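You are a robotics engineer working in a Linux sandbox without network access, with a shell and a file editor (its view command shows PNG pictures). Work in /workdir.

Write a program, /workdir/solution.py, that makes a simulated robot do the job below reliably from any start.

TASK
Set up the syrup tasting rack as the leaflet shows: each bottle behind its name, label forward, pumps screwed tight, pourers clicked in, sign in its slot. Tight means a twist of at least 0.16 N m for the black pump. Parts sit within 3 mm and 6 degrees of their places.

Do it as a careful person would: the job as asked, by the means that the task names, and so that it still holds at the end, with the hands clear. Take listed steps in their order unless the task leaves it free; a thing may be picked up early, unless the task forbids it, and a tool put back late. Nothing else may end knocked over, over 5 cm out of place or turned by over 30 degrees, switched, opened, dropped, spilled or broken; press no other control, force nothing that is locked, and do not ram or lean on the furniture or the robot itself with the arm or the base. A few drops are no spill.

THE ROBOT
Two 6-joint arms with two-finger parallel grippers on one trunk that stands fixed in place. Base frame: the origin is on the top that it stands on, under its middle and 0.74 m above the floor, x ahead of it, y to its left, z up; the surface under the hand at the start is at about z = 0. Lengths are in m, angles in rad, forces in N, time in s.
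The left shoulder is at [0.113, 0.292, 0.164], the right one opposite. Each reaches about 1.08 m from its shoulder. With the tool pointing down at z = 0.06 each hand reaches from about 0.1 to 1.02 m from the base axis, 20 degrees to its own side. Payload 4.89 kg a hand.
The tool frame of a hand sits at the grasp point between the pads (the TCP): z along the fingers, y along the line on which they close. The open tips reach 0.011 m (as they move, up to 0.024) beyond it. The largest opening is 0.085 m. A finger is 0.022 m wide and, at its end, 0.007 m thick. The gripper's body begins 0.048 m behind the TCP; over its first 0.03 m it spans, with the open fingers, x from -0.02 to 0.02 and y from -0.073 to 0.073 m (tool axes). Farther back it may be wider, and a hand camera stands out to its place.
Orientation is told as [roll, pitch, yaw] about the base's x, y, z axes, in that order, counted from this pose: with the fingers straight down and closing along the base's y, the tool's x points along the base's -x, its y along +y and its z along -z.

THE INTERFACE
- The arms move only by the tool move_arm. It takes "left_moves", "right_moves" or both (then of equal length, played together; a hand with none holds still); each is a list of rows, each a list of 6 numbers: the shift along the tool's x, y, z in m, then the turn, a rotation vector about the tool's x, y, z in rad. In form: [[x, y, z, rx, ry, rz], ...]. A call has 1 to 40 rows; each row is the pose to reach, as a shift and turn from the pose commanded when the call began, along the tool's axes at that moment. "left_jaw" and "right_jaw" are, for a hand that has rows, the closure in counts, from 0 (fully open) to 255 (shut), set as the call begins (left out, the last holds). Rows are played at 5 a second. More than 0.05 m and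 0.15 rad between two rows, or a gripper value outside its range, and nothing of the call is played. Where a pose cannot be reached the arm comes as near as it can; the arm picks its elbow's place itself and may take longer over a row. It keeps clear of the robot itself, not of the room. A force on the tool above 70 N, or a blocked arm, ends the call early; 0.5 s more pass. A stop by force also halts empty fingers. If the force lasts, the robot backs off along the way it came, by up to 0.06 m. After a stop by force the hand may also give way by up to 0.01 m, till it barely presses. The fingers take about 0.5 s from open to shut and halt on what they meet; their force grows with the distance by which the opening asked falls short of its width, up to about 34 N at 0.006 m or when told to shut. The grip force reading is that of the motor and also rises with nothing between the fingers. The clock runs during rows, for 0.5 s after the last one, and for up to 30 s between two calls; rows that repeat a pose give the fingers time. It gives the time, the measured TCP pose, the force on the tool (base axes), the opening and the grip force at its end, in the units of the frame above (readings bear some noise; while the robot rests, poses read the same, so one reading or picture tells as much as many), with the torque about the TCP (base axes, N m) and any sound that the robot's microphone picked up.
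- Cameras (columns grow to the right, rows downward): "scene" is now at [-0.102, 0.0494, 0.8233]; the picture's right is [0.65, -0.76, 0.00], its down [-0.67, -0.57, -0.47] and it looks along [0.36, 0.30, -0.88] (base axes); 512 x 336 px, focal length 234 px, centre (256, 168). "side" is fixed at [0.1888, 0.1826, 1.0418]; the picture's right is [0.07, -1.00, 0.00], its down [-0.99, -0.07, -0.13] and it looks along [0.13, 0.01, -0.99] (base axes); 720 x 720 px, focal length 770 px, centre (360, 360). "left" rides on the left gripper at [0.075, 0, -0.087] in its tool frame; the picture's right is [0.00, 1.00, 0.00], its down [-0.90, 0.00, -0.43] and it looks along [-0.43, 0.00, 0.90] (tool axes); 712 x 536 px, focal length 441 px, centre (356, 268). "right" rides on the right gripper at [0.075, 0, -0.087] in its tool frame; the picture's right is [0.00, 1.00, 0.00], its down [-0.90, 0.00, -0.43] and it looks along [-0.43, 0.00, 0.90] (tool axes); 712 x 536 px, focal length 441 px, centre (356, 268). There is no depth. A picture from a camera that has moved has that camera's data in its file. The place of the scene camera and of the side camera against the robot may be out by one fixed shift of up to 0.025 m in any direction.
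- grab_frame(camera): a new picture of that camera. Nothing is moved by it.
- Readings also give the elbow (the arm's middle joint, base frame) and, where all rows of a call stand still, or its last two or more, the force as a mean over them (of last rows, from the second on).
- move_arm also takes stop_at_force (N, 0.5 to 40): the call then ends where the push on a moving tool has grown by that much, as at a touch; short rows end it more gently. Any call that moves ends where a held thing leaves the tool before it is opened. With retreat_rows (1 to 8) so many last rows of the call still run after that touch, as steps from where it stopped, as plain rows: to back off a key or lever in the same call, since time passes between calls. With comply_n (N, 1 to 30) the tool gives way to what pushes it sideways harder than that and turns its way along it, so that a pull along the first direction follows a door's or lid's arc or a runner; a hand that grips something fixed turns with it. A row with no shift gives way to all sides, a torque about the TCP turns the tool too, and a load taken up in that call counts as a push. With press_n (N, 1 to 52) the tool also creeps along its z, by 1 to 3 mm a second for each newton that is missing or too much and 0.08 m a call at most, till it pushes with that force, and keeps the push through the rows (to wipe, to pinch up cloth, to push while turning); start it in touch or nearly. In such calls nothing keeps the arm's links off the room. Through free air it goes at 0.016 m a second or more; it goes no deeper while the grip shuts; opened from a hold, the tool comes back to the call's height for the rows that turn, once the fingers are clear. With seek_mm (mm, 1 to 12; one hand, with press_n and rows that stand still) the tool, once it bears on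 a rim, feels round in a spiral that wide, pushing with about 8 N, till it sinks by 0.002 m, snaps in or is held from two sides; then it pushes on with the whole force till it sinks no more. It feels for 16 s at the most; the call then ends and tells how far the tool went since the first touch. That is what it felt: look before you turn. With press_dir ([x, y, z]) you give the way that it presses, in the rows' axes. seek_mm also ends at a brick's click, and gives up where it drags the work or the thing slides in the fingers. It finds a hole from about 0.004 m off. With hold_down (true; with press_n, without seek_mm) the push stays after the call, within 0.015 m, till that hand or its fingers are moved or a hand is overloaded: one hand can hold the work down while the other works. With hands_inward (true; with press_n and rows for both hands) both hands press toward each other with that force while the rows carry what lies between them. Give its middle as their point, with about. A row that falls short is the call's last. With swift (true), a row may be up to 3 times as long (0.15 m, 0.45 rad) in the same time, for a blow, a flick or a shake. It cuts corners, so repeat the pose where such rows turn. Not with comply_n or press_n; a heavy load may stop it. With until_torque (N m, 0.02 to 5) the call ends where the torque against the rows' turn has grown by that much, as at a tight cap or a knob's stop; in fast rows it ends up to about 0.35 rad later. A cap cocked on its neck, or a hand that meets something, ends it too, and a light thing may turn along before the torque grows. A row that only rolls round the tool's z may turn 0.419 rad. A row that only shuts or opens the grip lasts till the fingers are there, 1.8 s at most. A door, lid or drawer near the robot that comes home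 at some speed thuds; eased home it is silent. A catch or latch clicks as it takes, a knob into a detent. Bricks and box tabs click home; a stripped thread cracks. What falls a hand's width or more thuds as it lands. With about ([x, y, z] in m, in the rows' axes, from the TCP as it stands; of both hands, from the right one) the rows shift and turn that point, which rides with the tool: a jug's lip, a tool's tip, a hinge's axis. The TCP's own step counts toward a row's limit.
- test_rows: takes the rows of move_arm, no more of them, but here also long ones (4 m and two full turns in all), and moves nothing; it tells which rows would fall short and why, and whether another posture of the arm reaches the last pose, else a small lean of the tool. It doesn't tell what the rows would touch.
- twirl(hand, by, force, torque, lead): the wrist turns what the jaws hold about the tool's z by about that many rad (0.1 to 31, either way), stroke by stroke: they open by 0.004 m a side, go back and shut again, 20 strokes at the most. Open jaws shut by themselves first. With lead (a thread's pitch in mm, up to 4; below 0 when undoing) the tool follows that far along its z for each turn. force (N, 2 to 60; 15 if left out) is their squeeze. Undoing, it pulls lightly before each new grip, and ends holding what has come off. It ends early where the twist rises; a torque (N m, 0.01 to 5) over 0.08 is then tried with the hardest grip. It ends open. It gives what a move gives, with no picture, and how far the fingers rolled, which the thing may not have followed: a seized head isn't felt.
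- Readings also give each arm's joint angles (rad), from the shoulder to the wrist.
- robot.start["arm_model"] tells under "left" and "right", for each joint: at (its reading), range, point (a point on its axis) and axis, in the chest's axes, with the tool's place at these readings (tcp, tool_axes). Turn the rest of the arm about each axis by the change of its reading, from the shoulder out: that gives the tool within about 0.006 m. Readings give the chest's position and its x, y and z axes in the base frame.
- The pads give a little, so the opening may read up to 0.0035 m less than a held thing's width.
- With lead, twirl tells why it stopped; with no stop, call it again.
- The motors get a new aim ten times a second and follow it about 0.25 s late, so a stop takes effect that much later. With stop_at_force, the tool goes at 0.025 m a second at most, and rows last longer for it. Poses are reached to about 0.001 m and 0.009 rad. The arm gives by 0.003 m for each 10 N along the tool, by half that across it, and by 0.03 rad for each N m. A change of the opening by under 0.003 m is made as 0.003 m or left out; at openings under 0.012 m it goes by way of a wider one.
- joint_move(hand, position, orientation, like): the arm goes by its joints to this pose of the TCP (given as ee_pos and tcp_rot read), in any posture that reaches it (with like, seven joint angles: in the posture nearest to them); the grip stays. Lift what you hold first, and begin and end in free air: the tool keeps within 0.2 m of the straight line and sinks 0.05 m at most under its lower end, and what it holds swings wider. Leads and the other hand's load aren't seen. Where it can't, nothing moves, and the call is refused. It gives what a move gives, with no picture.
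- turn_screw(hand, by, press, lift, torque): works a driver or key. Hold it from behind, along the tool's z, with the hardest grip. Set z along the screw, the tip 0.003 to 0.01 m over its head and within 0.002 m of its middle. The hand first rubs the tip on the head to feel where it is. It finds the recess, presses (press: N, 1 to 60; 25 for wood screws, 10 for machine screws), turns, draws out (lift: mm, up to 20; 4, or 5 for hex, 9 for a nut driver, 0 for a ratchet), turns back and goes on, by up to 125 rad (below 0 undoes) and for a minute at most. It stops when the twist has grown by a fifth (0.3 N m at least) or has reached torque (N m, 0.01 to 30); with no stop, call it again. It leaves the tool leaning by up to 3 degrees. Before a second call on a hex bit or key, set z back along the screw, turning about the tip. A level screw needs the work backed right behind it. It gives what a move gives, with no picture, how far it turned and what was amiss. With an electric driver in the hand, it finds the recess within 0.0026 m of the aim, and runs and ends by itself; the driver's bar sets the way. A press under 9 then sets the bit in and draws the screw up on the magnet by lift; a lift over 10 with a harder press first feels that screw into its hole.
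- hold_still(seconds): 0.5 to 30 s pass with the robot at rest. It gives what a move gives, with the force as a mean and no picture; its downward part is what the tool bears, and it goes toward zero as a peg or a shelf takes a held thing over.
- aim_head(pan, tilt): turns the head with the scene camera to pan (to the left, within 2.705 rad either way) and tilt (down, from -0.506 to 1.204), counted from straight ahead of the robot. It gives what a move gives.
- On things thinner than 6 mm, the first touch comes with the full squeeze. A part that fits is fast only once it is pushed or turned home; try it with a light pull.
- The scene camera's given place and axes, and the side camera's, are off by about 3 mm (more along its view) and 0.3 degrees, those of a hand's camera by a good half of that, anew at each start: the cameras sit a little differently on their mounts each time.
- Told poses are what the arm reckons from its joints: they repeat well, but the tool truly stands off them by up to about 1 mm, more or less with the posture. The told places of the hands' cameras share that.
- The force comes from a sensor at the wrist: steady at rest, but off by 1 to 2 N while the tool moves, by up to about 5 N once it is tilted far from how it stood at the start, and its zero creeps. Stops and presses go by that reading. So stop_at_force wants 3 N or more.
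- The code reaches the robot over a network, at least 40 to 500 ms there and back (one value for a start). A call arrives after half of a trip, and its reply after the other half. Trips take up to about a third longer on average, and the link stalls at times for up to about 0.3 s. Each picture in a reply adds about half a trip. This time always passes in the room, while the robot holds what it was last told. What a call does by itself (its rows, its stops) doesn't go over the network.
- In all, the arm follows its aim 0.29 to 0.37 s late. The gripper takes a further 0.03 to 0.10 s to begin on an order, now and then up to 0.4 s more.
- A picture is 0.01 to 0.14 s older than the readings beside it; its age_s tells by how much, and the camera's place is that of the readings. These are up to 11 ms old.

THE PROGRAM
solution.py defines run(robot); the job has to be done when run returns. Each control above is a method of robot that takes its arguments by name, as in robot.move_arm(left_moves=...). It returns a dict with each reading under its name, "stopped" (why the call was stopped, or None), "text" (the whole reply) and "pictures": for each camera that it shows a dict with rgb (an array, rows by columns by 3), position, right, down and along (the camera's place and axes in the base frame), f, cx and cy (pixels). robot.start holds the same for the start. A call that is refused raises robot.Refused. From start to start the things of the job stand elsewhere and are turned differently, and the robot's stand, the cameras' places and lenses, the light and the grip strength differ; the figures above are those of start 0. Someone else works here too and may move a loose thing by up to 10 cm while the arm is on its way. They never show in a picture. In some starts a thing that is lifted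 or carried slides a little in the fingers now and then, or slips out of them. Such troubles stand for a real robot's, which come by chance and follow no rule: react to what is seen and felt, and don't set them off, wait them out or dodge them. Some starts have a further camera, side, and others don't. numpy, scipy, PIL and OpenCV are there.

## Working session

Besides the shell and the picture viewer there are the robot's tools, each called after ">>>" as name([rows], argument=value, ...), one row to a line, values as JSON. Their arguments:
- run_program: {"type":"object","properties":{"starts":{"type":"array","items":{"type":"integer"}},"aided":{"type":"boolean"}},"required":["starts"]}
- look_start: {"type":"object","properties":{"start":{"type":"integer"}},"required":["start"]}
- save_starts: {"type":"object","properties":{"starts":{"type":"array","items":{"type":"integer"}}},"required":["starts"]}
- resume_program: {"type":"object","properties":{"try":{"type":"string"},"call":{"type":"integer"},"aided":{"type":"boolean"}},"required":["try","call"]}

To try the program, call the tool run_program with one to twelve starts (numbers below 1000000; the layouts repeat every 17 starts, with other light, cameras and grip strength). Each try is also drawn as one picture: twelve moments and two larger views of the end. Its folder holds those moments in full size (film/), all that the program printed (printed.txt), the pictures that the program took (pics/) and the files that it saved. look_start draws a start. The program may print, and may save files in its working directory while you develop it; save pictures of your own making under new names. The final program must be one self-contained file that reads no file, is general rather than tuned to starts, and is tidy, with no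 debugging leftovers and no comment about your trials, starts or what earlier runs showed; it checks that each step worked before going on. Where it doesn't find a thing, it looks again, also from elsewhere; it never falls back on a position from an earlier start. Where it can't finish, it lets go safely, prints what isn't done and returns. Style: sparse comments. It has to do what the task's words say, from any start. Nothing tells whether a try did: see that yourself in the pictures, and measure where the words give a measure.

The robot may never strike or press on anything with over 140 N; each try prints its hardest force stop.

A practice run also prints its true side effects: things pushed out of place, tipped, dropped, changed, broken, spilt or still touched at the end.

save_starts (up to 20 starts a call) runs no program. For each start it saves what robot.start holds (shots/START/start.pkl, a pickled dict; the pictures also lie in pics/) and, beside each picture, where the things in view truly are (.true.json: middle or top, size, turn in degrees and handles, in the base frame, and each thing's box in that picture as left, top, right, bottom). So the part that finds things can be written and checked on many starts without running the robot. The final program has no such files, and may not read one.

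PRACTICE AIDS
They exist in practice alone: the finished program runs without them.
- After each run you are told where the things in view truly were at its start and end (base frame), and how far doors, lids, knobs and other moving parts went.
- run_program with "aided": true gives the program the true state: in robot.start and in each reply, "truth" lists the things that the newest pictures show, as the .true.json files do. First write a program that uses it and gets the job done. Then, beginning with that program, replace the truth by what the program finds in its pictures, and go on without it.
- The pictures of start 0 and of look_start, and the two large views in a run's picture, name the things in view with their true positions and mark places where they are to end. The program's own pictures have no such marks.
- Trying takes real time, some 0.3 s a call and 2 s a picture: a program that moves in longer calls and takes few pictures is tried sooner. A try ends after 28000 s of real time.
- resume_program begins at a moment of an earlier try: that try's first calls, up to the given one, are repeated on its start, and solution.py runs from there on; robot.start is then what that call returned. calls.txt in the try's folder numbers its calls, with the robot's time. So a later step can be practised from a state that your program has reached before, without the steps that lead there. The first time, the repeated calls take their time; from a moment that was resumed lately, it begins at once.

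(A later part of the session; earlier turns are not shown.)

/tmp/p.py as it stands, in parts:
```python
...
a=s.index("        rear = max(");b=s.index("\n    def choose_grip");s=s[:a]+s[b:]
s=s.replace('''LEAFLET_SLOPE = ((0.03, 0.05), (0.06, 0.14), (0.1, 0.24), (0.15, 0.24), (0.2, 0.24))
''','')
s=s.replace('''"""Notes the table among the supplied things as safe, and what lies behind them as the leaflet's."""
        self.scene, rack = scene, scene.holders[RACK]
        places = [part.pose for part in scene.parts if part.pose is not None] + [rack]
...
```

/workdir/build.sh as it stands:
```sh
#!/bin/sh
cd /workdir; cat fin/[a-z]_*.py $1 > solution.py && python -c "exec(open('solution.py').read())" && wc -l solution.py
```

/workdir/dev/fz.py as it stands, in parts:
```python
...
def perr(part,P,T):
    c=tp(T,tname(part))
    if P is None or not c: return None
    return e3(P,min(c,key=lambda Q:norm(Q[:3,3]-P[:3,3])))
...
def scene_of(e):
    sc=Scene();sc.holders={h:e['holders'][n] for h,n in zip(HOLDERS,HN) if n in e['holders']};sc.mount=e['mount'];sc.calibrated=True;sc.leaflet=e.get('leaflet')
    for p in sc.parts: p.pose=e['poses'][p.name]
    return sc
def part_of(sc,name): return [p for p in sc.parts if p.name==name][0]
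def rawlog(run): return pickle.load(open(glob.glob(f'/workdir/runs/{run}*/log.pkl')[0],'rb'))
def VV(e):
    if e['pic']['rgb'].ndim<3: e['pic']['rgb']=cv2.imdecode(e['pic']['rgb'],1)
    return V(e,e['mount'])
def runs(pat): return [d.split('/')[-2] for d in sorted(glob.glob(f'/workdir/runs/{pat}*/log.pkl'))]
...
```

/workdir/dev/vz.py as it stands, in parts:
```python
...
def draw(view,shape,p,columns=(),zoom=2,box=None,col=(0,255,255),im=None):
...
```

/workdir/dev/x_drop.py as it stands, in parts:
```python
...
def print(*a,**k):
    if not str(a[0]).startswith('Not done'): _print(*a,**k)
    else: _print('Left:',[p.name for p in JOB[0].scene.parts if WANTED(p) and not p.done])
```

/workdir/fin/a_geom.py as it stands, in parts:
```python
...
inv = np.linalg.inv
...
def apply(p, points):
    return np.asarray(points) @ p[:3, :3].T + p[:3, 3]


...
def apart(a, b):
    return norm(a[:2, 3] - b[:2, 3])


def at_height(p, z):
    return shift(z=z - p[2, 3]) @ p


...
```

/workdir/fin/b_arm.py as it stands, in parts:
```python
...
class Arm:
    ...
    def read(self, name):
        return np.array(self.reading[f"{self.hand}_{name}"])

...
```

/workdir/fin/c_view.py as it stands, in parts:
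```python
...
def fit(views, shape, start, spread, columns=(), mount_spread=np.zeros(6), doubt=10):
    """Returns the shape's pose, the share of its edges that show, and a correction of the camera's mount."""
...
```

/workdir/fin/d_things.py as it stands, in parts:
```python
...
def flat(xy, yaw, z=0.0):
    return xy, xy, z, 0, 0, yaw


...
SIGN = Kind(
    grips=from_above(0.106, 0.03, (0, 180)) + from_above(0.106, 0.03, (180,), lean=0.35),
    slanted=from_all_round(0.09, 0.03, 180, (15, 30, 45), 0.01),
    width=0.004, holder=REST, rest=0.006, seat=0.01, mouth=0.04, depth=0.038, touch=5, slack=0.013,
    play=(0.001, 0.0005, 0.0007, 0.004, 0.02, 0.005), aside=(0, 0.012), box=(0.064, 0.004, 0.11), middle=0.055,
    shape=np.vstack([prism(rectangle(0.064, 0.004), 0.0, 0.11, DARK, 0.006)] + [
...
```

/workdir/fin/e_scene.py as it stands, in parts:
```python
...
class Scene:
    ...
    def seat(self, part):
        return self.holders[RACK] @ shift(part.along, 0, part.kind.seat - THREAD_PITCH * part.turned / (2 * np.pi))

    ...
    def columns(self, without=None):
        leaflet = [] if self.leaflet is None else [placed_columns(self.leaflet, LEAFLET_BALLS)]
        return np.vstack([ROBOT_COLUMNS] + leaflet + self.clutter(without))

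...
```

```bash
cd /workdir && cat fin/g_job.py
```

```text
# ---------------------------------------------------------------- the job

TABLE_CENTRE = np.array([0.33, 0.19])
CAMERA_IN_TOOL = shift(0.075, 0, -0.087)
NUDGES = ((0, 0), (0, 0), (0.0013, 0), (-0.0013, 0), (0, 0.002), (0, -0.002), (0.0026, 0), (-0.0026, 0))
TIGHT = 0.3


class Job:
    def __init__(self, robot):
        self.robot, self.scene, self.planner = robot, Scene(), None
        self.arm = Arm(robot, "right", park_left(robot, robot.aim_head(pan=-0.6, tilt=1.0)))
        self.searches = 0
        self.held = self.grip = None
        self.hold = None        # the tool's pose in the held part's frame, as last seen
        self.source = None      # where the held part last stood

    # ------------------------------------------------------------ looking

    def look(self):
        self.arm.settle()
        picture = self.robot.grab_frame(camera="right")["pictures"]["right"]
        return View(picture, self.arm.pose(), float(self.arm.read("opening")), self.scene.mount)

    def look_round(self, centre, radius, phase):
        views = []
        for angle in 0.4 - (np.arange(7) + phase) * 2 * np.pi / 7:
            tool = upright(*centre, 0.45, angle) @ shift(x=-radius) @ turn(y=0.24) @ DOWN @ inv(CAMERA_IN_TOOL)
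            if (distance(tool) < 0.98 and workable(eased(tool))
                    and gap(apply(tool, hand_points(FULL_OPENING)), ROBOT_COLUMNS) > 0.07):
                self.arm.travel(tool, 0.3, opening=FULL_OPENING)
                views.append(self.look())
        return views

    def survey(self):
        """Looks at the table from a ring of places, and from a new one toward a part that it then misses."""
        views = self.look_round(TABLE_CENTRE, 0.16, 0.0)
        missing = self.scene.update(views)
        if missing:
            self.searches += 1
            seen = missing[0].last_seen
            centre = TABLE_CENTRE if seen is None else (TABLE_CENTRE + seen[:2, 3]) / 2
            views += self.look_round(centre, (0.11, 0.2, 0.25)[self.searches % 3], 0.38 * self.searches % 1)
            self.scene.update(views, anywhere=True)
        if RACK not in self.scene.holders:
            raise Trouble("the rack is not to be seen")
        self.planner = self.planner or Planner(self.scene)

    def check_rack(self, view):
        scene = self.scene
        p = best_fit([view], RACK.shape, [scene.holders[RACK]], flat(0.0015, 0.004), scene.columns(RACK), least=0.28)
        if p is None:
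            raise Trouble("the rack is not where it was")
        scene.move_holder(RACK, p)

    def check_hold(self, view):
        """Sees how the held part has slid in the fingers."""
        part, gripped = self.held, self.grip.tool
        shape = moved(inv(gripped), part.hanging if self.grip in part.kind.grips else part.whole)
        starts = [view.tool @ inv(self.hold) @ gripped] + [view.tool] * (part.kind is not SIGN)
        tool = best_fit([view], shape, starts, part.kind.play, (), least=0.3, enough=1.0)
        if tool is None:
            raise Trouble("it is not seen in the fingers")
        part.pose = tool @ inv(gripped)
        self.hold = inv(part.pose) @ view.tool

    # ------------------------------------------------------------ taking

    def take(self, part):
        """Picks the part up; returns the pose to set it in first, if the grip is not one for its seat."""
        arm, scene = self.arm, self.scene
        for _ in range(8):
            grip, goal = self.planner.plan(part)
            self.grip = grip
            arm.travel(drawn_back(part.pose @ grip.tool), CROSS_Z, opening=grip.opening)
            if scene.recheck(part, self.look()):
                arm.approach(part.pose @ grip.tool)
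                if goal is not None or scene.recheck(part, self.look()):
                    self.close_on(part, grip)
                    arm.lift(part.kind.depth + 0.01, step=0.012)
                    return goal
                arm.line(drawn_back(arm.aim))
        raise Trouble("it keeps moving")

    def close_on(self, part, grip):
        self.arm.line(part.pose @ grip.tool)
        self.held, self.grip, self.hold, self.source = part, grip, grip.tool, part.pose
        if self.arm.jaws(0.0) < part.kind.width - 0.003:
            raise Trouble("the fingers did not close on it")

    def release(self):
        if self.held:
            self.arm.jaws(self.grip.opening)
        self.held = None
        self.arm.line(drawn_back(self.arm.aim))

    # ------------------------------------------------------------ setting down

    def carry_height(self):
        hang = max(norm(ball[:3] - self.hold[:3, 3]) + ball[3] for ball in self.held.balls)
        return np.vstack(self.scene.clutter(self.held))[:, 2].max() + hang + 0.02

    def lower(self, goal, pivot=None):
        """Lowers the held part till it bears; returns whether it does so at the goal."""
        arm, kind = self.arm, self.held.kind
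        arm.line(shift(z=kind.depth + 0.006) @ goal @ self.hold, pivot)
        bears = arm.line(shift(z=-0.012) @ goal @ self.hold, pivot, step=0.006, stop_at_force=kind.touch)
        self.held.pose = arm.pose() @ inv(self.hold)
        down = bears and self.held.pose[2, 3] - goal[2, 3] < kind.slack
        if down:
            self.source = self.held.pose
        return down

    def put(self, goal):
        """Sets the held part down by feel; returns whether it bears at the goal."""
        self.arm.travel(shift(z=self.held.kind.depth + 0.015) @ goal @ self.hold, self.carry_height())
        return any(self.lower(shift(*nudge) @ goal) for nudge in NUDGES[1:])

    def relay(self, part, goal):
        if part.kind is not BOTTLE:
            self.check_hold(self.look())
        if not self.put(goal):
            raise Trouble("it cannot be set down")
        self.release()

    def insert(self, part):
        arm, scene, kind = self.arm, self.scene, part.kind
        height = self.carry_height()
        for nudge in NUDGES:
            seat = scene.seat(part)
            arm.travel(shift(z=kind.depth + 0.015) @ seat @ self.hold @ shift(*kind.aside), height,
                       at_height(seat, kind.mouth))
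            view = self.look()
            self.check_hold(view)
            if kind is BOTTLE and label_contrast(view, part.pose, ())[0] < 0.07:
                raise Trouble("its label is not on the side that was expected")
            self.check_rack(view)
            goal, height = scene.seat(part) @ shift(*nudge), 0.0
            if self.lower(goal, at_height(goal, kind.mouth)):
                return
            if kind is SIGN:    # it is seen edge-on, so only the rim tells how far it has slid down
                self.hold = inv(at_height(part.pose, kind.mouth - 0.001)) @ arm.pose()
            arm.lift(0.005)
        raise Trouble("it does not go in")

    # ------------------------------------------------------------ making fast

    def hover(self, part, places):
        grip = self.planner.choose_grip(part, places)
        if grip is None:
            raise Trouble("its place is out of reach")
        tool = at_height(places[0] @ grip.tool, HOVER_Z)
        self.arm.travel(tool, CROSS_Z if apart(self.arm.aim, tool) > 0.02 else HOVER_Z, opening=grip.opening)
        return grip

    def inspect(self, part):
        """Looks at a part in the rack; returns its error of pose."""
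        self.hover(part, [self.scene.seat(part)])
        view = self.look()
        self.check_rack(view)
        self.scene.recheck(part, view)
        return as_row(inv(self.scene.seat(part)) @ part.pose)

    def regrip(self, part):
        """Takes hold of a part on its bottle; returns by how much it is turned from the front."""
        error = self.inspect(part)
        grip = self.hover(part, [part.pose, self.scene.seat(part)])
        self.arm.approach(part.pose @ grip.tool)
        self.close_on(part, grip)
        return error[5]

    def align(self, part):
        """Turns a part that lies on its bottle's neck to the front, and ends holding it."""
        arm, clear = self.arm, 0.006 * (part.kind is PUMP)
        for _ in range(4):
            error = self.regrip(part)
            if abs(error) < rad(2.3):
                return
            part.pose = part.pose @ turn(z=-error)
            arm.lift(clear)
            arm.line(shift(z=clear) @ part.pose @ self.hold)
            arm.lift(-2 * clear, step=0.004, stop_at_force=4)
            self.release()
        raise Trouble("it cannot be turned to the front")

    def screw(self, part):
        """Turns the held pump down in half turns, then feels that it is tight."""
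        arm, full = self.arm, 2 * np.pi * THREAD_TURNS
        end = np.clip(arm.joints()[5] + np.pi / 2, np.pi - 2.95, 2.95)
        while part.turned < full - 0.3:
            roll, start = arm.joints()[5], arm.aim
            by = min(end - roll, full - part.turned + 0.3)
            count = int(by / (0.2 if by > full - part.turned - 0.5 else 0.4)) + 1
            stopped = arm.play([start @ turn(z=by * k / count) for k in range(1, count + 1)],
                               press_n=4, until_torque=0.12)
            part.turned += arm.joints()[5] - roll
            if stopped or part.turned >= full - 0.3:
                break
            z = self.scene.seat(part)[2, 3] + self.hold[2, 3]
            tool = upright(*part.pose[:2, 3], z, yaw_of(arm.aim @ DOWN)) @ DOWN
            arm.play([arm.aim] * 3 + [eased(shift(z=up) @ tool) for up in (0.021, 0.042)], self.grip.opening)
            arm.line(shift(z=0.042) @ tool @ turn(z=-np.pi))
            arm.approach(tool @ turn(z=-np.pi))
            arm.jaws(0.0)
        for _ in range(20):
            arm.line(arm.aim @ turn(z=0.035))
            twist = abs(arm.read("torque")[2])
            if twist > 0.4:
                break
        arm.line(arm.aim @ turn(z=-0.05))
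        self.release()
        part.pose = self.scene.seat(part)
        if twist < TIGHT:
            raise Trouble("it does not come tight")

    def click_in(self, part):
        """Pushes the held pourer home, with the fingertips if the grip slips."""
        arm = self.arm
        for _ in range(6):
            if not part.clicked:
                arm.lift(-0.002)
        self.release()
        if not part.clicked:
            self.inspect(part)
            grip = self.hover(part, [part.pose])
            arm.jaws(0.014)
            arm.line(shift(z=0.008) @ part.pose @ grip.tool, step=0.004, stop_at_force=25)
            arm.rise(HOVER_Z)
        if not part.clicked:
            raise Trouble("it does not click in")

    def finish(self, part):
        if part.kind is POURER:
            if not self.held:
                self.align(part)
            self.click_in(part)
        elif self.held:
            self.release()
        if part.kind is PUMP:
            (self.regrip if part.turned else self.align)(part)
            self.screw(part)
        error = self.inspect(part)
        if norm(error[:2]) > 0.003 or abs(error[5]) > rad(4.5):
            raise Trouble("it is not in its place")
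        part.done = True

    # ------------------------------------------------------------ the whole

    def let_go(self):
        """Puts back what the fingers have lifted, opens them and draws the hand away."""
        arm, part = self.arm, self.held
        arm.settle()
        holding = part and 0.002 < arm.read("opening") < self.grip.opening - 0.004
        if holding and norm((arm.aim - self.source @ self.hold)[:3, 3]) > 0.014:
            try:
                self.put(self.source)
            except Trouble as trouble:
                print(f"Putting back {part.name}: {trouble}")
        self.release()
        arm.rise(CROSS_Z)

    def do(self, part):
        part.tries += 1
        self.arm.sounds = part.sounds
        if part.pose is None:
            raise Trouble("it is not to be seen")
        if not self.scene.seated(part):
            goal = self.take(part)
            if goal is not None:
                return self.relay(part, goal)
            self.insert(part)
        self.finish(part)

    def work(self):
        part = None
        for _ in range(40):
            try:
                if part is None or not part.done:
                    self.let_go()
                    self.survey()
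                part = self.scene.next_part()
                if part is None:
                    break
                self.do(part)
            except Trouble as trouble:
                print(f"{part.name if part else 'Survey'}: {trouble}")
                if part:
                    part.failed_grips.append(self.grip)
        self.let_go()
        self.arm.travel(upright(*TABLE_CENTRE, 0.33, yaw_of(self.arm.aim @ DOWN)) @ DOWN, 0.3)


def run(robot):
    job = Job(robot)
    try:
        job.work()
    except Trouble as trouble:
        print(f"Stopped: {trouble}")
    undone = [part.name for part in job.scene.parts if not part.done]
    print("Not done: " + ", ".join(undone) if undone else "The rack is set up.")
```

```bash
cd /workdir && ./build.sh dev/wrap.py && cat dev/evs.sh dev/rec.sh dev/sub.py && ls runs | tail -12
```

```text
1415 solution.py
#!/bin/sh
# evs.sh run from_regex lines
grep -v "^ *[0-9.]* rack" /workdir/runs/$1*/events.txt | sed -e 's/move_arm stopped in row/row/; s/(right hand): //; s/the force on the tool changed by as mu[ch]*/force/; s/; the commanded[^[]*/ /; s/\[\] //' | sed -n "/$2/,\$p" | head -${3:-40} | cut -c1-170
#!/bin/sh
# rec.sh run lines : recovery events
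grep -E "DROP|fallen \[\(|plan|raised|left the|lower False|call.*stopped.*(blocked|70)" /workdir/runs/$1*/events.txt | grep -v "take raised" | sed -e 's/array//g; s/update 4 //; s/move_arm stopped in//; s/  */ /g' | cut -c1-170 | head -${2:-20}
def sub(f,a,b):
    f='/workdir/'+f;s=open(f).read();assert s.count(a)==1,(f,a,s.count(a));open(f,'w').write(s.replace(a,b))
027_start137
027_start138
027_start139
027_start140
028_start141
028_start142
028_start143
028_start144
028_start145
028_start146
028_start147
028_start148
```

>>> run_program(starts=[149,150,151,152,165,154], aided=true)

```text
start 149: the program ran to its end; ended at 984 s after 507 calls; force stops 0; side effects: none; picture: runs/029_start149/film.png
truly, at the start (base frame, m): tasting rack middle [0.234, 0.283, 0.02], turned -130.0 degrees; rose sample bottle middle [0.408, 0.288, 0.056], turned -130.0 degrees; mint sample bottle middle [0.448, 0.124, 0.056], turned -138.0 degrees; mango sample bottle middle [0.372, 0.215, 0.056], turned -129.0 degrees; blueberry sample bottle middle [0.516, 0.377, 0.056], turned -121.0 degrees; caramel sample bottle middle [0.543, 0.229, 0.056], turned 6.0 degrees; tasting sign middle [0.16, 0.008, 0.061], turned -117.0 degrees; black pump middle [0.377, 0.058, 0.084], turned 55.0 degrees; black pump middle [0.338, 0.002, 0.084], turned 55.0 degrees; black pump middle [0.299, -0.054, 0.084], turned 55.0 degrees; steel pourer middle [0.272, 0.149, 0.045], turned -151.0 degrees; steel pourer middle [0.215, 0.116, 0.045], turned -151.0 degrees; pump stand middle [0.327, 0.01, 0.052], turned -35.0 degrees; pourer block middle [0.244, 0.131, 0.013], turned -151.0 degrees; sign rest middle [0.16, 0.008, 0.013], turned -117.0 degrees; leaflet middle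 [0.72, 0.087, 0.133], turned -137.0 degrees
truly, at the end (base frame, m): tasting rack middle [0.234, 0.283, 0.02], turned -130.0 degrees; rose sample bottle middle [0.349, 0.42, 0.066], turned -130.0 degrees; mint sample bottle middle [0.303, 0.366, 0.066], turned -130.0 degrees; mango sample bottle middle [0.257, 0.309, 0.066], turned -131.0 degrees; blueberry sample bottle middle [0.21, 0.255, 0.066], turned -130.0 degrees; caramel sample bottle middle [0.164, 0.199, 0.066], turned -131.0 degrees; tasting sign middle [0.116, 0.143, 0.065], turned -130.0 degrees; black pump middle [0.154, 0.208, 0.086], turned -130.0 degrees; black pump middle [0.246, 0.319, 0.086], turned -130.0 degrees; black pump middle [0.338, 0.429, 0.086], turned -130.0 degrees; steel pourer middle [0.209, 0.256, 0.142], turned -130.0 degrees; steel pourer middle [0.302, 0.367, 0.142], turned -128.0 degrees; pourer block middle [0.243, 0.131, 0.013], turned -151.0 degrees; pump stand middle [0.327, 0.01, 0.052], turned -35.0 degrees; sign rest middle [0.16, 0.008, 0.013], turned -117.0 degrees
The rack is set up.
t 983.4 calls 507 pics 60 failed lowers 0

start 150: the program ran to its end; ended at 796 s after 472 calls; force stops 0; side effects: none; picture: runs/029_start150/film.png
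truly, at the start (base frame, m): tasting rack middle [0.215, 0.267, 0.02], turned -144.0 degrees; rose sample bottle middle [0.411, 0.262, 0.056], turned -120.0 degrees; mint sample bottle middle [0.409, 0.128, 0.056], turned -157.0 degrees; mango sample bottle middle [0.36, 0.21, 0.056], turned -137.0 degrees; blueberry sample bottle middle [0.53, 0.319, 0.056], turned -137.0 degrees; caramel sample bottle middle [0.536, 0.171, 0.056], turned -108.0 degrees; tasting sign middle [0.18, 0.061, 0.061], turned -132.0 degrees; black pump middle [0.369, 0.023, 0.084], turned 59.0 degrees; black pump middle [0.334, -0.035, 0.084], turned 59.0 degrees; black pump middle [0.298, -0.093, 0.084], turned 59.0 degrees; steel pourer middle [0.302, 0.166, 0.045], turned -143.0 degrees; steel pourer middle [0.25, 0.127, 0.045], turned -143.0 degrees; pump stand middle [0.321, -0.027, 0.052], turned -31.0 degrees; pourer block middle [0.277, 0.145, 0.013], turned -143.0 degrees; sign rest middle [0.18, 0.061, 0.013], turned -132.0 degrees; leaflet middle [0.684, 0.097, 0.133], turned -134.0 degrees
truly, at the end (base frame, m): tasting rack middle [0.215, 0.267, 0.02], turned -144.0 degrees; rose sample bottle middle [0.362, 0.372, 0.066], turned -145.0 degrees; mint sample bottle middle [0.303, 0.331, 0.066], turned -144.0 degrees; mango sample bottle middle [0.245, 0.288, 0.066], turned -145.0 degrees; blueberry sample bottle middle [0.186, 0.247, 0.066], turned -144.0 degrees; caramel sample bottle middle [0.128, 0.204, 0.066], turned -145.0 degrees; tasting sign middle [0.067, 0.161, 0.065], turned -144.0 degrees; black pump middle [0.119, 0.215, 0.086], turned -145.0 degrees; black pump middle [0.237, 0.3, 0.086], turned -145.0 degrees; black pump middle [0.354, 0.384, 0.086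], turned -145.0 degrees; steel pourer middle [0.185, 0.248, 0.142], turned -144.0 degrees; steel pourer middle [0.302, 0.332, 0.142], turned -145.0 degrees; pourer block middle [0.277, 0.145, 0.013], turned -143.0 degrees; pump stand middle [0.321, -0.027, 0.052], turned -31.0 degrees; sign rest middle [0.18, 0.061, 0.013], turned -132.0 degrees; leaflet middle [0.684, 0.097, 0.133], turned -134.0 degrees
The rack is set up.
t 796.0 calls 472 pics 54 failed lowers 1

start 151: the program ran to its end; ended at 852 s after 513 calls; force stops 0; side effects: none; picture: runs/029_start151/film.png
truly, at the start (base frame, m): tasting rack middle [0.201, 0.232, 0.02], turned -144.0 degrees; rose sample bottle middle [0.421, 0.265, 0.056], turned -148.0 degrees; mint sample bottle middle [0.408, 0.124, 0.056], turned -158.0 degrees; mango sample bottle middle [0.358, 0.212, 0.056], turned -148.0 degrees; blueberry sample bottle middle [0.492, 0.325, 0.056], turned -152.0 degrees; caramel sample bottle middle [0.545, 0.249, 0.056], turned -168.0 degrees; tasting sign middle [0.242, -0.026, 0.061], turned -157.0 degrees; black pump middle [0.479, 0.054, 0.084], turned 44.0 degrees; black pump middle [0.43, 0.007, 0.084], turned 44.0 degrees; black pump middle [0.381, -0.04, 0.084], turned 44.0 degrees; steel pourer middle [0.285, 0.155, 0.045], turned -131.0 degrees; steel pourer middle [0.241, 0.106, 0.045], turned -131.0 degrees; pump stand middle [0.42, 0.017, 0.052], turned -46.0 degrees; sign rest middle [0.242, -0.026, 0.013], turned -157.0 degrees; pourer block middle [0.264, 0.13, 0.013], turned -131.0 degrees; leaflet middle [0.663, 0.009, 0.133], turned -136.0 degrees
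truly, at the end (base frame, m): tasting rack middle [0.201, 0.232, 0.02], turned -144.0 degrees; rose sample bottle middle [0.347, 0.338, 0.066], turned -145.0 degrees; mint sample bottle middle [0.288, 0.296, 0.066], turned -144.0 degrees; mango sample bottle middle [0.23, 0.252, 0.066], turned -145.0 degrees; blueberry sample bottle middle [0.172, 0.21, 0.066], turned -144.0 degrees; caramel sample bottle middle [0.114, 0.168, 0.066], turned -145.0 degrees; tasting sign middle [0.053, 0.124, 0.065], turned -144.0 degrees; black pump middle [0.106, 0.179, 0.086], turned -145.0 degrees; black pump middle [0.222, 0.264, 0.086], turned -144.0 degrees; black pump middle [0.339, 0.349, 0.086], turned -145.0 degrees; steel pourer middle [0.171, 0.211, 0.142], turned -144.0 degrees; steel pourer middle [0.287, 0.297, 0.142], turned -143.0 degrees; pourer block middle [0.264, 0.13, 0.013], turned -131.0 degrees; pump stand middle [0.42, 0.017, 0.052], turned -46.0 degrees; sign rest middle [0.242, -0.027, 0.013], turned -156.0 degrees; leaflet middle [0.663, 0.009, 0.133], turned -136.0 degrees
mango: stopped in row 4 (right hand): the held thing left the tool; the commanded pose is now the measured one
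The rack is set up.
t 852.2 calls 513 pics 63 failed lowers 2

start 152: the program ran to its end; ended at 949 s after 541 calls; force stops 0; side effects: none; picture: runs/029_start152/film.png
truly, at the start (base frame, m): tasting rack middle [0.19, 0.221, 0.02], turned -124.0 degrees; rose sample bottle middle [0.438, 0.268, 0.056], turned -149.0 degrees; mint sample bottle middle [0.49, 0.142, 0.056], turned -152.0 degrees; mango sample bottle middle [0.379, 0.223, 0.056], turned -46.0 degrees; blueberry sample bottle middle [0.492, 0.384, 0.056], turned -109.0 degrees; caramel sample bottle middle [0.557, 0.208, 0.056], turned -132.0 degrees; tasting sign middle [0.162, -0.016, 0.061], turned -148.0 degrees; black pump middle [0.399, 0.017, 0.084], turned 44.0 degrees; black pump middle [0.35, -0.03, 0.084], turned 44.0 degrees; black pump middle [0.301, -0.078, 0.084], turned 44.0 degrees; steel pourer middle [0.295, 0.141, 0.045], turned -133.0 degrees; steel pourer middle [0.25, 0.093, 0.045], turned -133.0 degrees; leaflet middle [0.62, -0.031, 0.133], turned -135.0 degrees; pump stand middle [0.34, -0.02, 0.052], turned -46.0 degrees; pourer block middle [0.274, 0.116, 0.013], turned -133.0 degrees; sign rest middle [0.162, -0.016, 0.013], turned -148.0 degrees
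truly, at the end (base frame, m): tasting rack middle [0.19, 0.221, 0.02], turned -124.0 degrees; rose sample bottle middle [0.289, 0.37, 0.066], turned -125.0 degrees; mint sample bottle middle [0.249, 0.311, 0.066], turned -124.0 degrees; mango sample bottle middle [0.21, 0.25, 0.066], turned -124.0 degrees; blueberry sample bottle middle [0.17, 0.19, 0.066], turned -123.0 degrees; caramel sample bottle middle [0.131, 0.131, 0.066], turned -124.0 degrees; tasting sign middle [0.089, 0.069, 0.065], turned -124.0 degrees; black pump middle [0.119, 0.139, 0.086], turned -124.0 degrees; black pump middle [0.198, 0.258, 0.086], turned -124.0 degrees; black pump middle [0.278, 0.378, 0.086], turned -124.0 degrees; steel pourer middle [0.168, 0.191, 0.142], turned -123.0 degrees; steel pourer middle [0.248, 0.312, 0.142], turned -123.0 degrees; pourer block middle [0.274, 0.116, 0.013], turned -133.0 degrees; pump stand middle [0.34, -0.02, 0.052], turned -46.0 degrees; sign rest middle [0.162, -0.015, 0.013], turned -148.0 degrees; leaflet middle [0.62, -0.031, 0.133], turned -135.0 degrees
sign: it is not where it was
The rack is set up.
t 949.1 calls 541 pics 67 failed lowers 0

start 165: the program ran to its end; ended at 943 s after 530 calls; force stops 0; side effects: none; picture: runs/029_start165/film.png
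truly, at the start (base frame, m): tasting rack middle [0.208, 0.196, 0.02], turned -134.0 degrees; rose sample bottle middle [0.435, 0.274, 0.056], turned 13.0 degrees; mint sample bottle middle [0.489, 0.159, 0.056], turned -123.0 degrees; mango sample bottle middle [0.377, 0.18, 0.056], turned -118.0 degrees; blueberry sample bottle middle [0.409, 0.375, 0.056], turned 118.0 degrees; caramel sample bottle middle [0.53, 0.381, 0.056], turned 88.0 degrees; tasting sign middle [0.191, -0.014, 0.061], turned -142.0 degrees; black pump middle [0.408, 0.065, 0.084], turned 45.0 degrees; black pump middle [0.359, 0.017, 0.084], turned 45.0 degrees; black pump middle [0.311, -0.031, 0.084], turned 45.0 degrees; steel pourer middle [0.321, 0.116, 0.045], turned -143.0 degrees; steel pourer middle [0.268, 0.076, 0.045], turned -143.0 degrees; leaflet middle [0.588, -0.017, 0.133], turned -124.0 degrees; pump stand middle [0.349, 0.027, 0.052], turned -45.0 degrees; pourer block middle [0.295, 0.095, 0.013], turned -143.0 degrees; sign rest middle [0.191, -0.014, 0.013], turned -142.0 degrees
truly, at the end (base frame, m): tasting rack middle [0.208, 0.196, 0.02], turned -134.0 degrees; rose sample bottle middle [0.332, 0.325, 0.066], turned -135.0 degrees; mint sample bottle middle [0.282, 0.274, 0.066], turned -134.0 degrees; mango sample bottle middle [0.233, 0.222, 0.066], turned -135.0 degrees; blueberry sample bottle middle [0.184, 0.17, 0.066], turned -134.0 degrees; caramel sample bottle middle [0.133, 0.118, 0.066], turned -135.0 degrees; tasting sign middle [0.081, 0.064, 0.065], turned -134.0 degrees; black pump middle [0.123, 0.128, 0.086], turned -135.0 degrees; black pump middle [0.222, 0.231, 0.086], turned -133.0 degrees; black pump middle [0.322, 0.335, 0.086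], turned -135.0 degrees; steel pourer middle [0.183, 0.171, 0.142], turned -134.0 degrees; steel pourer middle [0.281, 0.275, 0.142], turned -134.0 degrees; pourer block middle [0.295, 0.094, 0.013], turned -143.0 degrees; pump stand middle [0.349, 0.027, 0.052], turned -45.0 degrees; sign rest middle [0.191, -0.014, 0.013], turned -142.0 degrees; leaflet middle [0.588, -0.017, 0.133], turned -124.0 degrees
The rack is set up.
t 942.7 calls 530 pics 63 failed lowers 2

start 154: the program ran to its end; ended at 799 s after 466 calls; force stops 0; side effects: none; picture: runs/029_start154/film.png
truly, at the start (base frame, m): tasting rack middle [0.211, 0.255, 0.02], turned -135.0 degrees; rose sample bottle middle [0.409, 0.263, 0.056], turned -91.0 degrees; mint sample bottle middle [0.442, 0.114, 0.056], turned -51.0 degrees; mango sample bottle middle [0.338, 0.209, 0.056], turned -126.0 degrees; blueberry sample bottle middle [0.456, 0.36, 0.056], turned -112.0 degrees; caramel sample bottle middle [0.497, 0.229, 0.056], turned -161.0 degrees; tasting sign middle [0.141, -0.005, 0.061], turned -144.0 degrees; black pump middle [0.309, -0.007, 0.084], turned 43.0 degrees; black pump middle [0.258, -0.053, 0.084], turned 43.0 degrees; black pump middle [0.208, -0.099, 0.084], turned 43.0 degrees; steel pourer middle [0.282, 0.137, 0.045], turned -143.0 degrees; steel pourer middle [0.23, 0.098, 0.045], turned -143.0 degrees; pump stand middle [0.249, -0.042, 0.052], turned -47.0 degrees; pourer block middle [0.257, 0.116, 0.013], turned -143.0 degrees; leaflet middle [0.652, 0.078, 0.133], turned -143.0 degrees; sign rest middle [0.141, -0.005, 0.013], turned -144.0 degrees
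truly, at the end (base frame, m): tasting rack middle [0.211, 0.255, 0.02], turned -135.0 degrees; rose sample bottle middle [0.338, 0.383, 0.066], turned -135.0 degrees; mint sample bottle middle [0.287, 0.332, 0.066], turned -135.0 degrees; mango sample bottle middle [0.237, 0.28, 0.066], turned -135.0 degrees; blueberry sample bottle middle [0.186, 0.23, 0.066], turned -135.0 degrees; caramel sample bottle middle [0.135, 0.178, 0.066], turned -135.0 degrees; tasting sign middle [0.083, 0.126, 0.065], turned -135.0 degrees; black pump middle [0.125, 0.188, 0.086], turned -135.0 degrees; black pump middle [0.226, 0.29, 0.086], turned -134.0 degrees; black pump middle [0.328, 0.393, 0.086], turned -135.0 degrees; steel pourer middle [0.185, 0.231, 0.142], turned -135.0 degrees; steel pourer middle [0.286, 0.333, 0.142], turned -133.0 degrees; pourer block middle [0.257, 0.116, 0.013], turned -143.0 degrees; pump stand middle [0.249, -0.042, 0.052], turned -47.0 degrees; leaflet middle [0.652, 0.078, 0.133], turned -143.0 degrees; sign rest middle [0.141, -0.005, 0.013], turned -144.0 degrees
The rack is set up.
t 798.7 calls 466 pics 53 failed lowers 0
```

```bash
cd /workdir && ls runs/029_start152 runs/029_start152/film | head -40; dev/evs.sh 029_start152 "== sign" 30; for s in 150 151 165; do echo $s; grep -B3 -A4 "lower False" runs/029_start$s/events.txt | grep -v rack | cut -c1-150; done
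```

```text
runs/029_start152:
calls.txt
events.txt
film
film.png
log.pkl
pics
printed.txt
solution.py

runs/029_start152/film:
00_0s.png
01_34s.png
02_80s.png
03_121s.png
04_170s.png
05_238s.png
06_299s.png
07_420s.png
08_579s.png
09_718s.png
10_841s.png
11_949s.png
 852.4 == sign call 482
 859.0 recheck True [-0.2 -0.4 -0.   0.3  0. ] pic 56
 864.6 recheck True [ 0.6 -0.1 -0.   0.1  0. ] pic 57
 874.9 hold [-0.3 -0.1  0.2  0.1  0.3 -0. ] [-0.   0.1 -0.3 -0.3  0. ] pic 58
 876.0    call 500 row 10 force [ 88.6  68.8 115.7] [0.1, -0.2, 2.5]
 878.8 lower True [-0.4  0.1 -0.5  0.   0.2 -0.2]
 883.8 recheck raised it is not where it was
 883.8 inspect raised it is not where it was
 922.3 update 4 missing fallen [] pic 65
 922.3 == sign call 529
 931.6 recheck True [-0.2 -0.8  0.   1.6  0. ] pic 66
 931.6 inspect [-1.  -0.3  0.   1.1]
150
 774.5 hold [-0.4 -0.1  0.3 -0.   0.1 -0. ] [-0.5  0.5  0.   0.   0. ] pic 51
 775.7    call 456 move_arm stopped in row 4 (right hand): the force on the tool changed by as muc [] [ 67.9 161.4 146. ] [-0.9, 0.1, 2.0]
 777.3 lower False [-0.5  0.2 29.7  0.2  0.2  0.2]
 780.2 hold [-1.3 -0.2  0.6 -0.   0.5 -0. ] [-0.1 -0.6 -0.3  0.5  0. ] pic 52
 781.5    call 462 move_arm stopped in row 10 (right hand): the force on the tool changed by as mu [] [ 68.2 162.2 116.3] [-0.3, 0.4, 1.4]
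 784.3 lower True [-0.1 -0.9 -0.3 -0.2  0.  -0.3]
151
 187.5 hold [-1.2  0.2  1.1 -0.   0.1  0.2] [-0.1  0.6 -1.7 -0.2  0. ] pic 24
 188.7    call 121 move_arm stopped in row 4 (right hand): the force on the tool changed by as muc [] [113.3 170.4 154.6] [0.2, -0.5, -1.0]
 190.2 lower False [-0.1 -0.4 25.5  0.   0.1 -0.2]
 193.2 hold [-1.4  0.5  1.  -0.   0.1  0.1] [-0.3  0.3 -1.8 -0.2  0. ] pic 25
 194.3    call 127 move_arm stopped in row 8 (right hand): the force on the tool changed by as muc [] [113.4 170.8 126.9] [0.5, -0.1, -1.0]
 197.0 lower True [-0.3 -0.1 -2.   0.3 -0.1  0.3]
--
 830.6 hold [-0.5  0.5  0.1 -0.   0.1  0.1] [-0.3  0.8 -0.  -0.4  0. ] pic 60
 831.8    call 497 move_arm stopped in row 5 (right hand): the force on the tool changed by as muc [] [ 54.2 125.2 145.7] [0.9, 0.3, 2.2]
 833.4 lower False [-1.  -0.2 29.6 -0.1  0.3 -0.2]
 836.3 hold [-1.6  0.3  0.2 -0.   0.5  0.1] [ 1.   0.4  0.1 -0.1  0. ] pic 61
 837.5    call 503 move_arm stopped in row 10 (right hand): the force on the tool changed by as mu [] [ 54.1 125.5 116. ] [1.0, -0.8, 3.4]
 840.2 lower True [ 0.3 -0.  -0.2  0.2 -0.1  0.1]
165
 914.3 hold [-0.8  0.1  0.2 -0.  -0.4  0. ] [ 0.7  0.4 -1.   0.2  0. ] pic 59
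 915.6    call 508 move_arm stopped in row 5 (right hand): the force on the tool changed by as muc [] [ 82.4  63.9 145.4] [-0.7, 0.0, 1.2]
 917.2 lower False [-1.   0.3 29.2  0.1  0.2  0.1]
 920.4 hold [-1.3  0.2  0.4 -0.   0.1  0. ] [ 0.8  0.8 -1.4  0.2  0. ] pic 60
 921.6    call 514 move_arm stopped in row 5 (right hand): the force on the tool changed by as muc [] [ 82.2  63.7 145.4] [-0.2, -0.3, 0.8]
 923.3 lower False [ 0.9 -0.  29.   0.  -0.3  0. ]
 926.4 hold [-2.   0.1  0.4  0.   0.2  0. ] [ 0.4  0.2 -1.   0.2  0. ] pic 61
 927.7    call 520 move_arm stopped in row 10 (right hand): the force on the tool changed by as mu [] [ 82.   63.9 115.7] [-0.4, -0.1, 1.3]
 930.5 lower True [-0.8 -0.4 -0.7 -0.1  0.3  0.1]
```

```bash
cd /workdir && cat dev/fz.py dev/t_sign.py
```

```text
exec(open('/workdir/dev/lg.py').read().replace("exec(open('/workdir/src/a_geom.py').read()+open('/workdir/src/b_arm.py').read()+open('/workdir/src/c_parts.py').read())","exec(''.join(open(f).read() for f in sorted(glob.glob('/workdir/fin/[a-z]_*.py'))))"))
_s=open('/workdir/dev/vz.py').read();import time
exec(_s[_s.index('def V('):])
_s=open('/workdir/dev/surv.py').read()
exec(_s[_s.index('SR='):_s.index('def shape_of')]);exec(_s[_s.index('def tnear'):])
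FLAVOURS=tuple(SYRUPS)
def tname(part): return {BOTTLE:part.name,PUMP:'black pump',POURER:'steel pourer',SIGN:'tasting sign'}[part.kind]
def perr(part,P,T):
    c=tp(T,tname(part))
    if P is None or not c: return None
    return e3(P,min(c,key=lambda Q:norm(Q[:3,3]-P[:3,3])))
HN=('rack','pump stand','pourer block','sign rest')
def scene_of(e):
    sc=Scene();sc.holders={h:e['holders'][n] for h,n in zip(HOLDERS,HN) if n in e['holders']};sc.mount=e['mount'];sc.calibrated=True;sc.leaflet=e.get('leaflet')
    for p in sc.parts: p.pose=e['poses'][p.name]
    return sc
def part_of(sc,name): return [p for p in sc.parts if p.name==name][0]
def rawlog(run): return pickle.load(open(glob.glob(f'/workdir/runs/{run}*/log.pkl')[0],'rb'))
def VV(e):
    if e['pic']['rgb'].ndim<3: e['pic']['rgb']=cv2.imdecode(e['pic']['rgb'],1)
    return V(e,e['mount'])
def runs(pat): return [d.split('/')[-2] for d in sorted(glob.glob(f'/workdir/runs/{pat}*/log.pkl'))]
def surveys(run):
    "(first index, entries) of each block of ring looks"
    L=rawlog(run);out=[];i=0
    while i<len(L):
        if L[i]['tag']=='look_round':
            j=i
            while j+1<len(L) and L[j+1]['tag']=='look_round' and not (j>i and np.allclose(L[j+1]['tool'],L[0]['tool'],atol=.02)): j+=1
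            out.append((i,L[i:j+1]));i=j
        i+=1
    return out
exec(open('dev/fz.py').read())
S=pickle.load(open('cache/signs.pkl','rb'))
body=prism(rectangle(0.064,0.004),0.0,0.11,DARK,0.006)
def corner(x,z,faces,cue=DARK): return edge((x,-0.001,z),(x,0.001,z),*faces,cue,0.0002)
low=np.vstack([corner(0.032,0.0,((1,0,0),(0,0,-1))),corner(-0.032,0.0,((0,0,-1),(-1,0,0)))])
high=np.vstack([corner(0.032,0.11,((0,0,1),(1,0,0))),corner(-0.032,0.11,((-1,0,0),(0,0,1)))])
top=np.vstack([corner(0.032,0.11,((0,0,1),(0,0,0)),PALE),corner(-0.032,0.11,((0,0,0),(0,0,1)),PALE)])
def topf(e):
    s=np.sign(inv(e['grip'])[0,0]);return top[:10] if s>0 else top[10:]
variants={'cur':(lambda e:np.vstack([body,low,high]),(0.002,0.0005,0.003,0.004,0.02,0.005),[0]),
 'top':(lambda e:np.vstack([body,low,high,topf(e)]),(0.002,0.0005,0.003,0.004,0.02,0.005),[0]),
 'top3':(lambda e:np.vstack([body,low,high,topf(e)]),(0.0015,0.0005,0.002,0.004,0.02,0.005),[0,.004,.008]),
 'cur3':(lambda e:np.vstack([body,low,high]),(0.0015,0.0005,0.002,0.004,0.02,0.005),[0,.004,.008]),
 'tight':(lambda e:np.vstack([body,low,high]),(0.001,0.0005,0.0005,0.004,0.02,0.005),None),
 'tightlow':(lambda e:np.vstack([body,low]),(0.001,0.0005,0.0005,0.004,0.02,0.005),None),
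}
for e in S: e['pic']['rgb']=cv2.imdecode(e['pic']['rgb'],1)
for name,(mk,play,zs) in variants.items():
    out=[]
    for e in S:
        t=[t for t in e['truth'] if t['name']=='tasting sign'][0]
        v=V(e,e['mount']);d=apply(inv(v.tool),t['centre'])-apply(inv(e['grip']),(0,0,.055))
        if t['tilt']>1 and zs: continue
        for sl in((0,.004,.009) if d[2]<.003 and zs else(0,)):
            shape=moved(inv(e['grip']),mk(e))
            starts=[v.tool@shift(z=z-sl) for z in zs] if zs else [v.tool@shift(z=d[2])]
            tool=best_fit([v],shape,starts,play,(),least=.2,enough=1.0)
            P=tool@inv(e['grip']);dd=v.tool[:3,:3].T@(apply(P,(0,0,0.0 if t['tilt']<1 else .055))-np.array(t['centre'])+(0,0,.055*(t['tilt']<1)))*1000
            out.append(np.r_[dd,np.degrees(tilt_of(P))-t['tilt']])
    a=abs(np.array(out));print(name,len(a),'median',np.median(a,0),'90%',np.percentile(a,90,0),'max',a.max(0),'mean',np.mean(out,0))
```

```bash
cd /workdir && cat > dev/t_s2.py <<'E'
exec(open('dev/fz.py').read())
import sys
for r in runs('029')+runs('026'):
    L=rawlog(r)
    for i,e in enumerate(L):
        if e['part']=='sign' and e['tag'] in('inspect','take'):
            sc=scene_of(e);p=part_of(sc,'sign');v=VV(e)
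            place=p.pose;racked=apart(place,sc.seat(p))<.01
            st=at_height(place,SIGN.seat if racked else SIGN.rest)
            P,sh,_=fit([v],p.shape,st,flat(.003,.03),sc.columns(p))
            print(r,i,e['tag'],round(sh,2),perr(p,P,e['truth']),'cam',apply(inv(P),v.camera[:3,3])*1000)
E
python dev/t_s2.py; sed -n 1,60p dev/vz.py
```

```text
exec(open('/workdir/dev/lg.py').read())
import time
for f in sorted(glob.glob('/workdir/src/[d-e]_*.py')): exec(open(f).read())
def V(e,mount=np.eye(4)): return View(e['pic'],e['tool'],e['opening'],mount)
def draw(view,shape,p,columns=(),zoom=2,box=None,col=(0,255,255),im=None):
    if im is None: im=cv2.resize(np.clip(view.image[...,:3]*170,0,255).astype(np.uint8),None,fx=zoom,fy=zoom,interpolation=cv2.INTER_CUBIC)
    s=moved(p,shape);tc=view.camera[:3,3]-s[:,:3]
    l,r=((s[:,k:k+3]*tc).sum(1)>0 for k in(6,9));s=s[l!=r];s=s[~view.hidden(s[:,:3],columns)]
    uv=view.project(s[:,:3]);ok=view.sample(uv[None])[1][0] if len(uv) else []
    for u in uv[ok]:
        x,y=((u+.5)*zoom-.5).round().astype(int);im[max(y-zoom//3,0):y+1,max(x-zoom//3,0):x+1]=col
    if box is not None:
        c=((view.project(p[:3,3]+(0,0,box[2]))+.5)*zoom).astype(int);im=np.pad(im,((2000,2000),(2000,2000),(0,0)))[c[1]+2000-box[1]*zoom:c[1]+2000+box[1]*zoom,c[0]+2000-box[0]*zoom:c[0]+2000+box[0]*zoom].copy()
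    return im
def err(P,T):
    d=as_row(inv(T)@P);return np.r_[d[:3]*1000,np.degrees(d[3:])]
np.set_printoptions(precision=1,suppress=True,linewidth=170)
def ortho(view,P,z,x0,x1,y0,y1,res,grid=True):
    X,Y=np.meshgrid(np.arange(x0,x1,res),np.arange(y1,y0,-res))
    rgb,ok=view.sample(view.project(apply(P,np.dstack([X,Y,0*X+z]))))
    im=np.clip(255*(rgb*0.7*(0.6+0.4*ok[...,None]))**0.7,0,255).astype(np.uint8)
    if grid:
        for x in np.arange(np.ceil(x0*100),x1*100):
            for y in np.arange(np.ceil(y0*100),y1*100):
                i,j=round((y1-y/100)/res),round((x/100-x0)/res);im[i:i+2,j:j+2]=(255,0,0) if x and y else (0,0,255)
    return imTraceback (most recent call last):
  File "/workdir/dev/t_s2.py", line 11, in <module>
    print(r,i,e['tag'],round(sh,2),perr(p,P,e['truth']),'cam',apply(inv(P),v.camera[:3,3])*1000)
                                   ~~~~^^^^^^^^^^^^^^^^
  File "<string>", line 9, in perr
  File "<string>", line 25, in tp
TypeError: list indices must be integers or slices, not str
```

```bash
cd /workdir && grep -n -A3 "def tp\|def e3" dev/surv.py dev/lg.py | head -30; sed -i "s/perr(p,P,e\['truth'\])/perr(p,P,[e])/" dev/t_s2.py; python dev/t_s2.py
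```

```text
dev/surv.py:18:def e3(P,T,mod=360):
dev/surv.py-19-    d=err(P,T);return np.array([d[0],d[1],(np.degrees(yaw_of(P)-yaw_of(T))+mod/2)%mod-mod/2])
dev/surv.py-20-def nearest(e,name): 
dev/surv.py-21-    c=tp(e,name);return min(c,key=lambda P:norm(P[:3,3]-e['tool'][:3,3])) if c else None
--
dev/lg.py:25:def tp(e,name): return [truth_pose(t) for t in e['truth'] if name in t['name']]
dev/lg.py-26-def proj(p,X):
dev/lg.py-27-    d=np.asarray(X)-p['position'];z=d@p['along']
dev/lg.py-28-    return np.stack([p['cx']+p['f']*(d@p['right'])/z,p['cy']+p['f']*(d@p['down'])/z],-1)-0.5Traceback (most recent call last):
  File "/workdir/dev/t_s2.py", line 11, in <module>
    print(r,i,e['tag'],round(sh,2),perr(p,P,[e]),'cam',apply(inv(P),v.camera[:3,3])*1000)
                                   ~~~~^^^^^^^^^
  File "<string>", line 9, in perr
  File "<string>", line 25, in tp
TypeError: list indices must be integers or slices, not str
```

```bash
cd /workdir && sed -i "s/perr(p,P,\[e\])/perr(p,P,e)/" dev/t_s2.py; python dev/t_s2.py
```

```text
029_start149 56 take 0.63 [-0.1 -0.3 -0.6] cam [ 75.2   0.6 278.9]
029_start149 57 take 0.68 [-0.6 -0.6 -0.5] cam [ 76.1  -0.9 191. ]
029_start149 59 inspect 0.6 [ 0.3 -0.   1.3] cam [-74.9   1.6 274.5]
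029_start150 49 take 0.7 [-1.  -0.4  1.3] cam [-73.7   0.5 281.6]
029_start150 50 take 0.76 [-0.5 -0.6  1.1] cam [-74.5  -0.4 194. ]
029_start150 53 inspect 0.71 [-1.7  0.2 -1.3] cam [-73.2  -3.8 277.9]
029_start151 58 take 0.61 [-0.5  0.3  1.4] cam [-73.1  -0.8 280.6]
029_start151 59 take 0.75 [0.2 0.4 0.7] cam [-74.4  -1.8 192.6]
029_start151 62 inspect 0.8 [-0.9  0.2  1.2] cam [-73.4   2.5 277.1]
029_start152 56 take 0.68 [-0.2 -0.4  0.3] cam [-73.4   1.4 280.4]
029_start152 57 take 0.64 [ 0.6 -0.1  0.1] cam [-74.4   0.2 192.7]
029_start152 59 inspect 0.41 [-0.2  0.3 -0.9] cam [-75.2  -1.3 276.4]
029_start152 66 inspect 0.6 [-0.2 -0.8  1.6] cam [-72.1   2.9 277. ]
029_start154 49 take 0.83 [-0.6  0.6  0.3] cam [-72.7   2.  279.6]
029_start154 50 take 0.78 [-0.2  0.   0.3] cam [-74.1   1.2 191.6]
029_start154 52 inspect 0.81 [-0.2  0.7  2. ] cam [-73.4   2.8 275.8]
029_start165 57 take 0.71 [-0.1  0.6  0.5] cam [-73.9   1.6 277.7]
029_start165 58 take 0.71 [-0.5  0.6  0.4] cam [-74.3   0.7 189.9]
029_start165 62 inspect 0.49 [-0.4  0.6  1.2] cam [-76.5   1.8 273.7]
026_start114 96 take 0.64 [-0.2  0.6  0.5] cam [-76.    0.3 284.2]
026_start114 97 take 0.73 [-0.1  0.7  0.4] cam [-77.3   0.4 196.8]
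026_start115 57 take 0.79 [-0.1 -0.2  0.4] cam [ 75.4   3.1 280.8]
026_start115 58 take 0.76 [-0.3 -0.4  0.6] cam [ 75.4   2.1 193.4]
026_start115 60 inspect 0.65 [-0.   0.3 -0.4] cam [-74.2  -4.9 276.7]
026_start129 57 take 0.7 [-1.2 -0.3  0.7] cam [-76.3   1.1 285.5]
026_start129 58 take 0.75 [-1.1  0.1  0.5] cam [-76.1   1.1 197.9]
026_start129 60 inspect 0.6 [-0.5 -0.7  0.2] cam [-76.    1.9 281.7]
026_start130 58 take 0.64 [-0.8  0.5  0.4] cam [-72.7   1.1 279.5]
026_start130 59 take 0.68 [-0.2  0.4  0.2] cam [-74.5   0.5 191.5]
026_start130 61 inspect 0.77 [-0.7  0.1  1.8] cam [-74.5   2.2 275.9]
026_start131 72 take 0.68 [-0.9 -0.1  0.7] cam [-75.5   1.9 283.2]
026_start131 73 take 0.67 [-0.9  0.   0.7] cam [-75.5   0.8 195.5]
026_start131 75 inspect 0.5 [-0.5 -0.4  1.4] cam [-77.7   2.2 279.5]
026_start131 82 inspect 0.56 [ 0.2 -0.2  1. ] cam [-75.6   2.7 280. ]
026_start132 57 take 0.57 [0.4 0.3 0.4] cam [ 75.5   0.3 279.9]
026_start132 58 take 0.6 [-0.1  0.4  0.2] cam [ 76.7  -0.9 191.4]
026_start132 60 inspect 0.58 [ 0.2  0.4 -1.4] cam [-74.2  -0.3 276.1]
```

```bash
cd /workdir && cat > dev/t_s3.py <<'E'
exec(open('dev/fz.py').read())
ims=[]
for r,i in (('029_start152',59),('029_start165',62),('029_start154',52)):
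    e=rawlog(r)[i];sc=scene_of(e);p=part_of(sc,'sign');v=VV(e)
    P,sh,_=fit([v],p.shape,at_height(p.pose,SIGN.seat),flat(.003,.03),sc.columns(p))
    ims.append(draw(v,p.shape,P,sc.columns(p),zoom=2,box=(60,130,.07)))
cv2.imwrite('v/a.png',np.hstack(ims)[...,::-1])
E
python dev/t_s3.py
```

```text
(no output)
```

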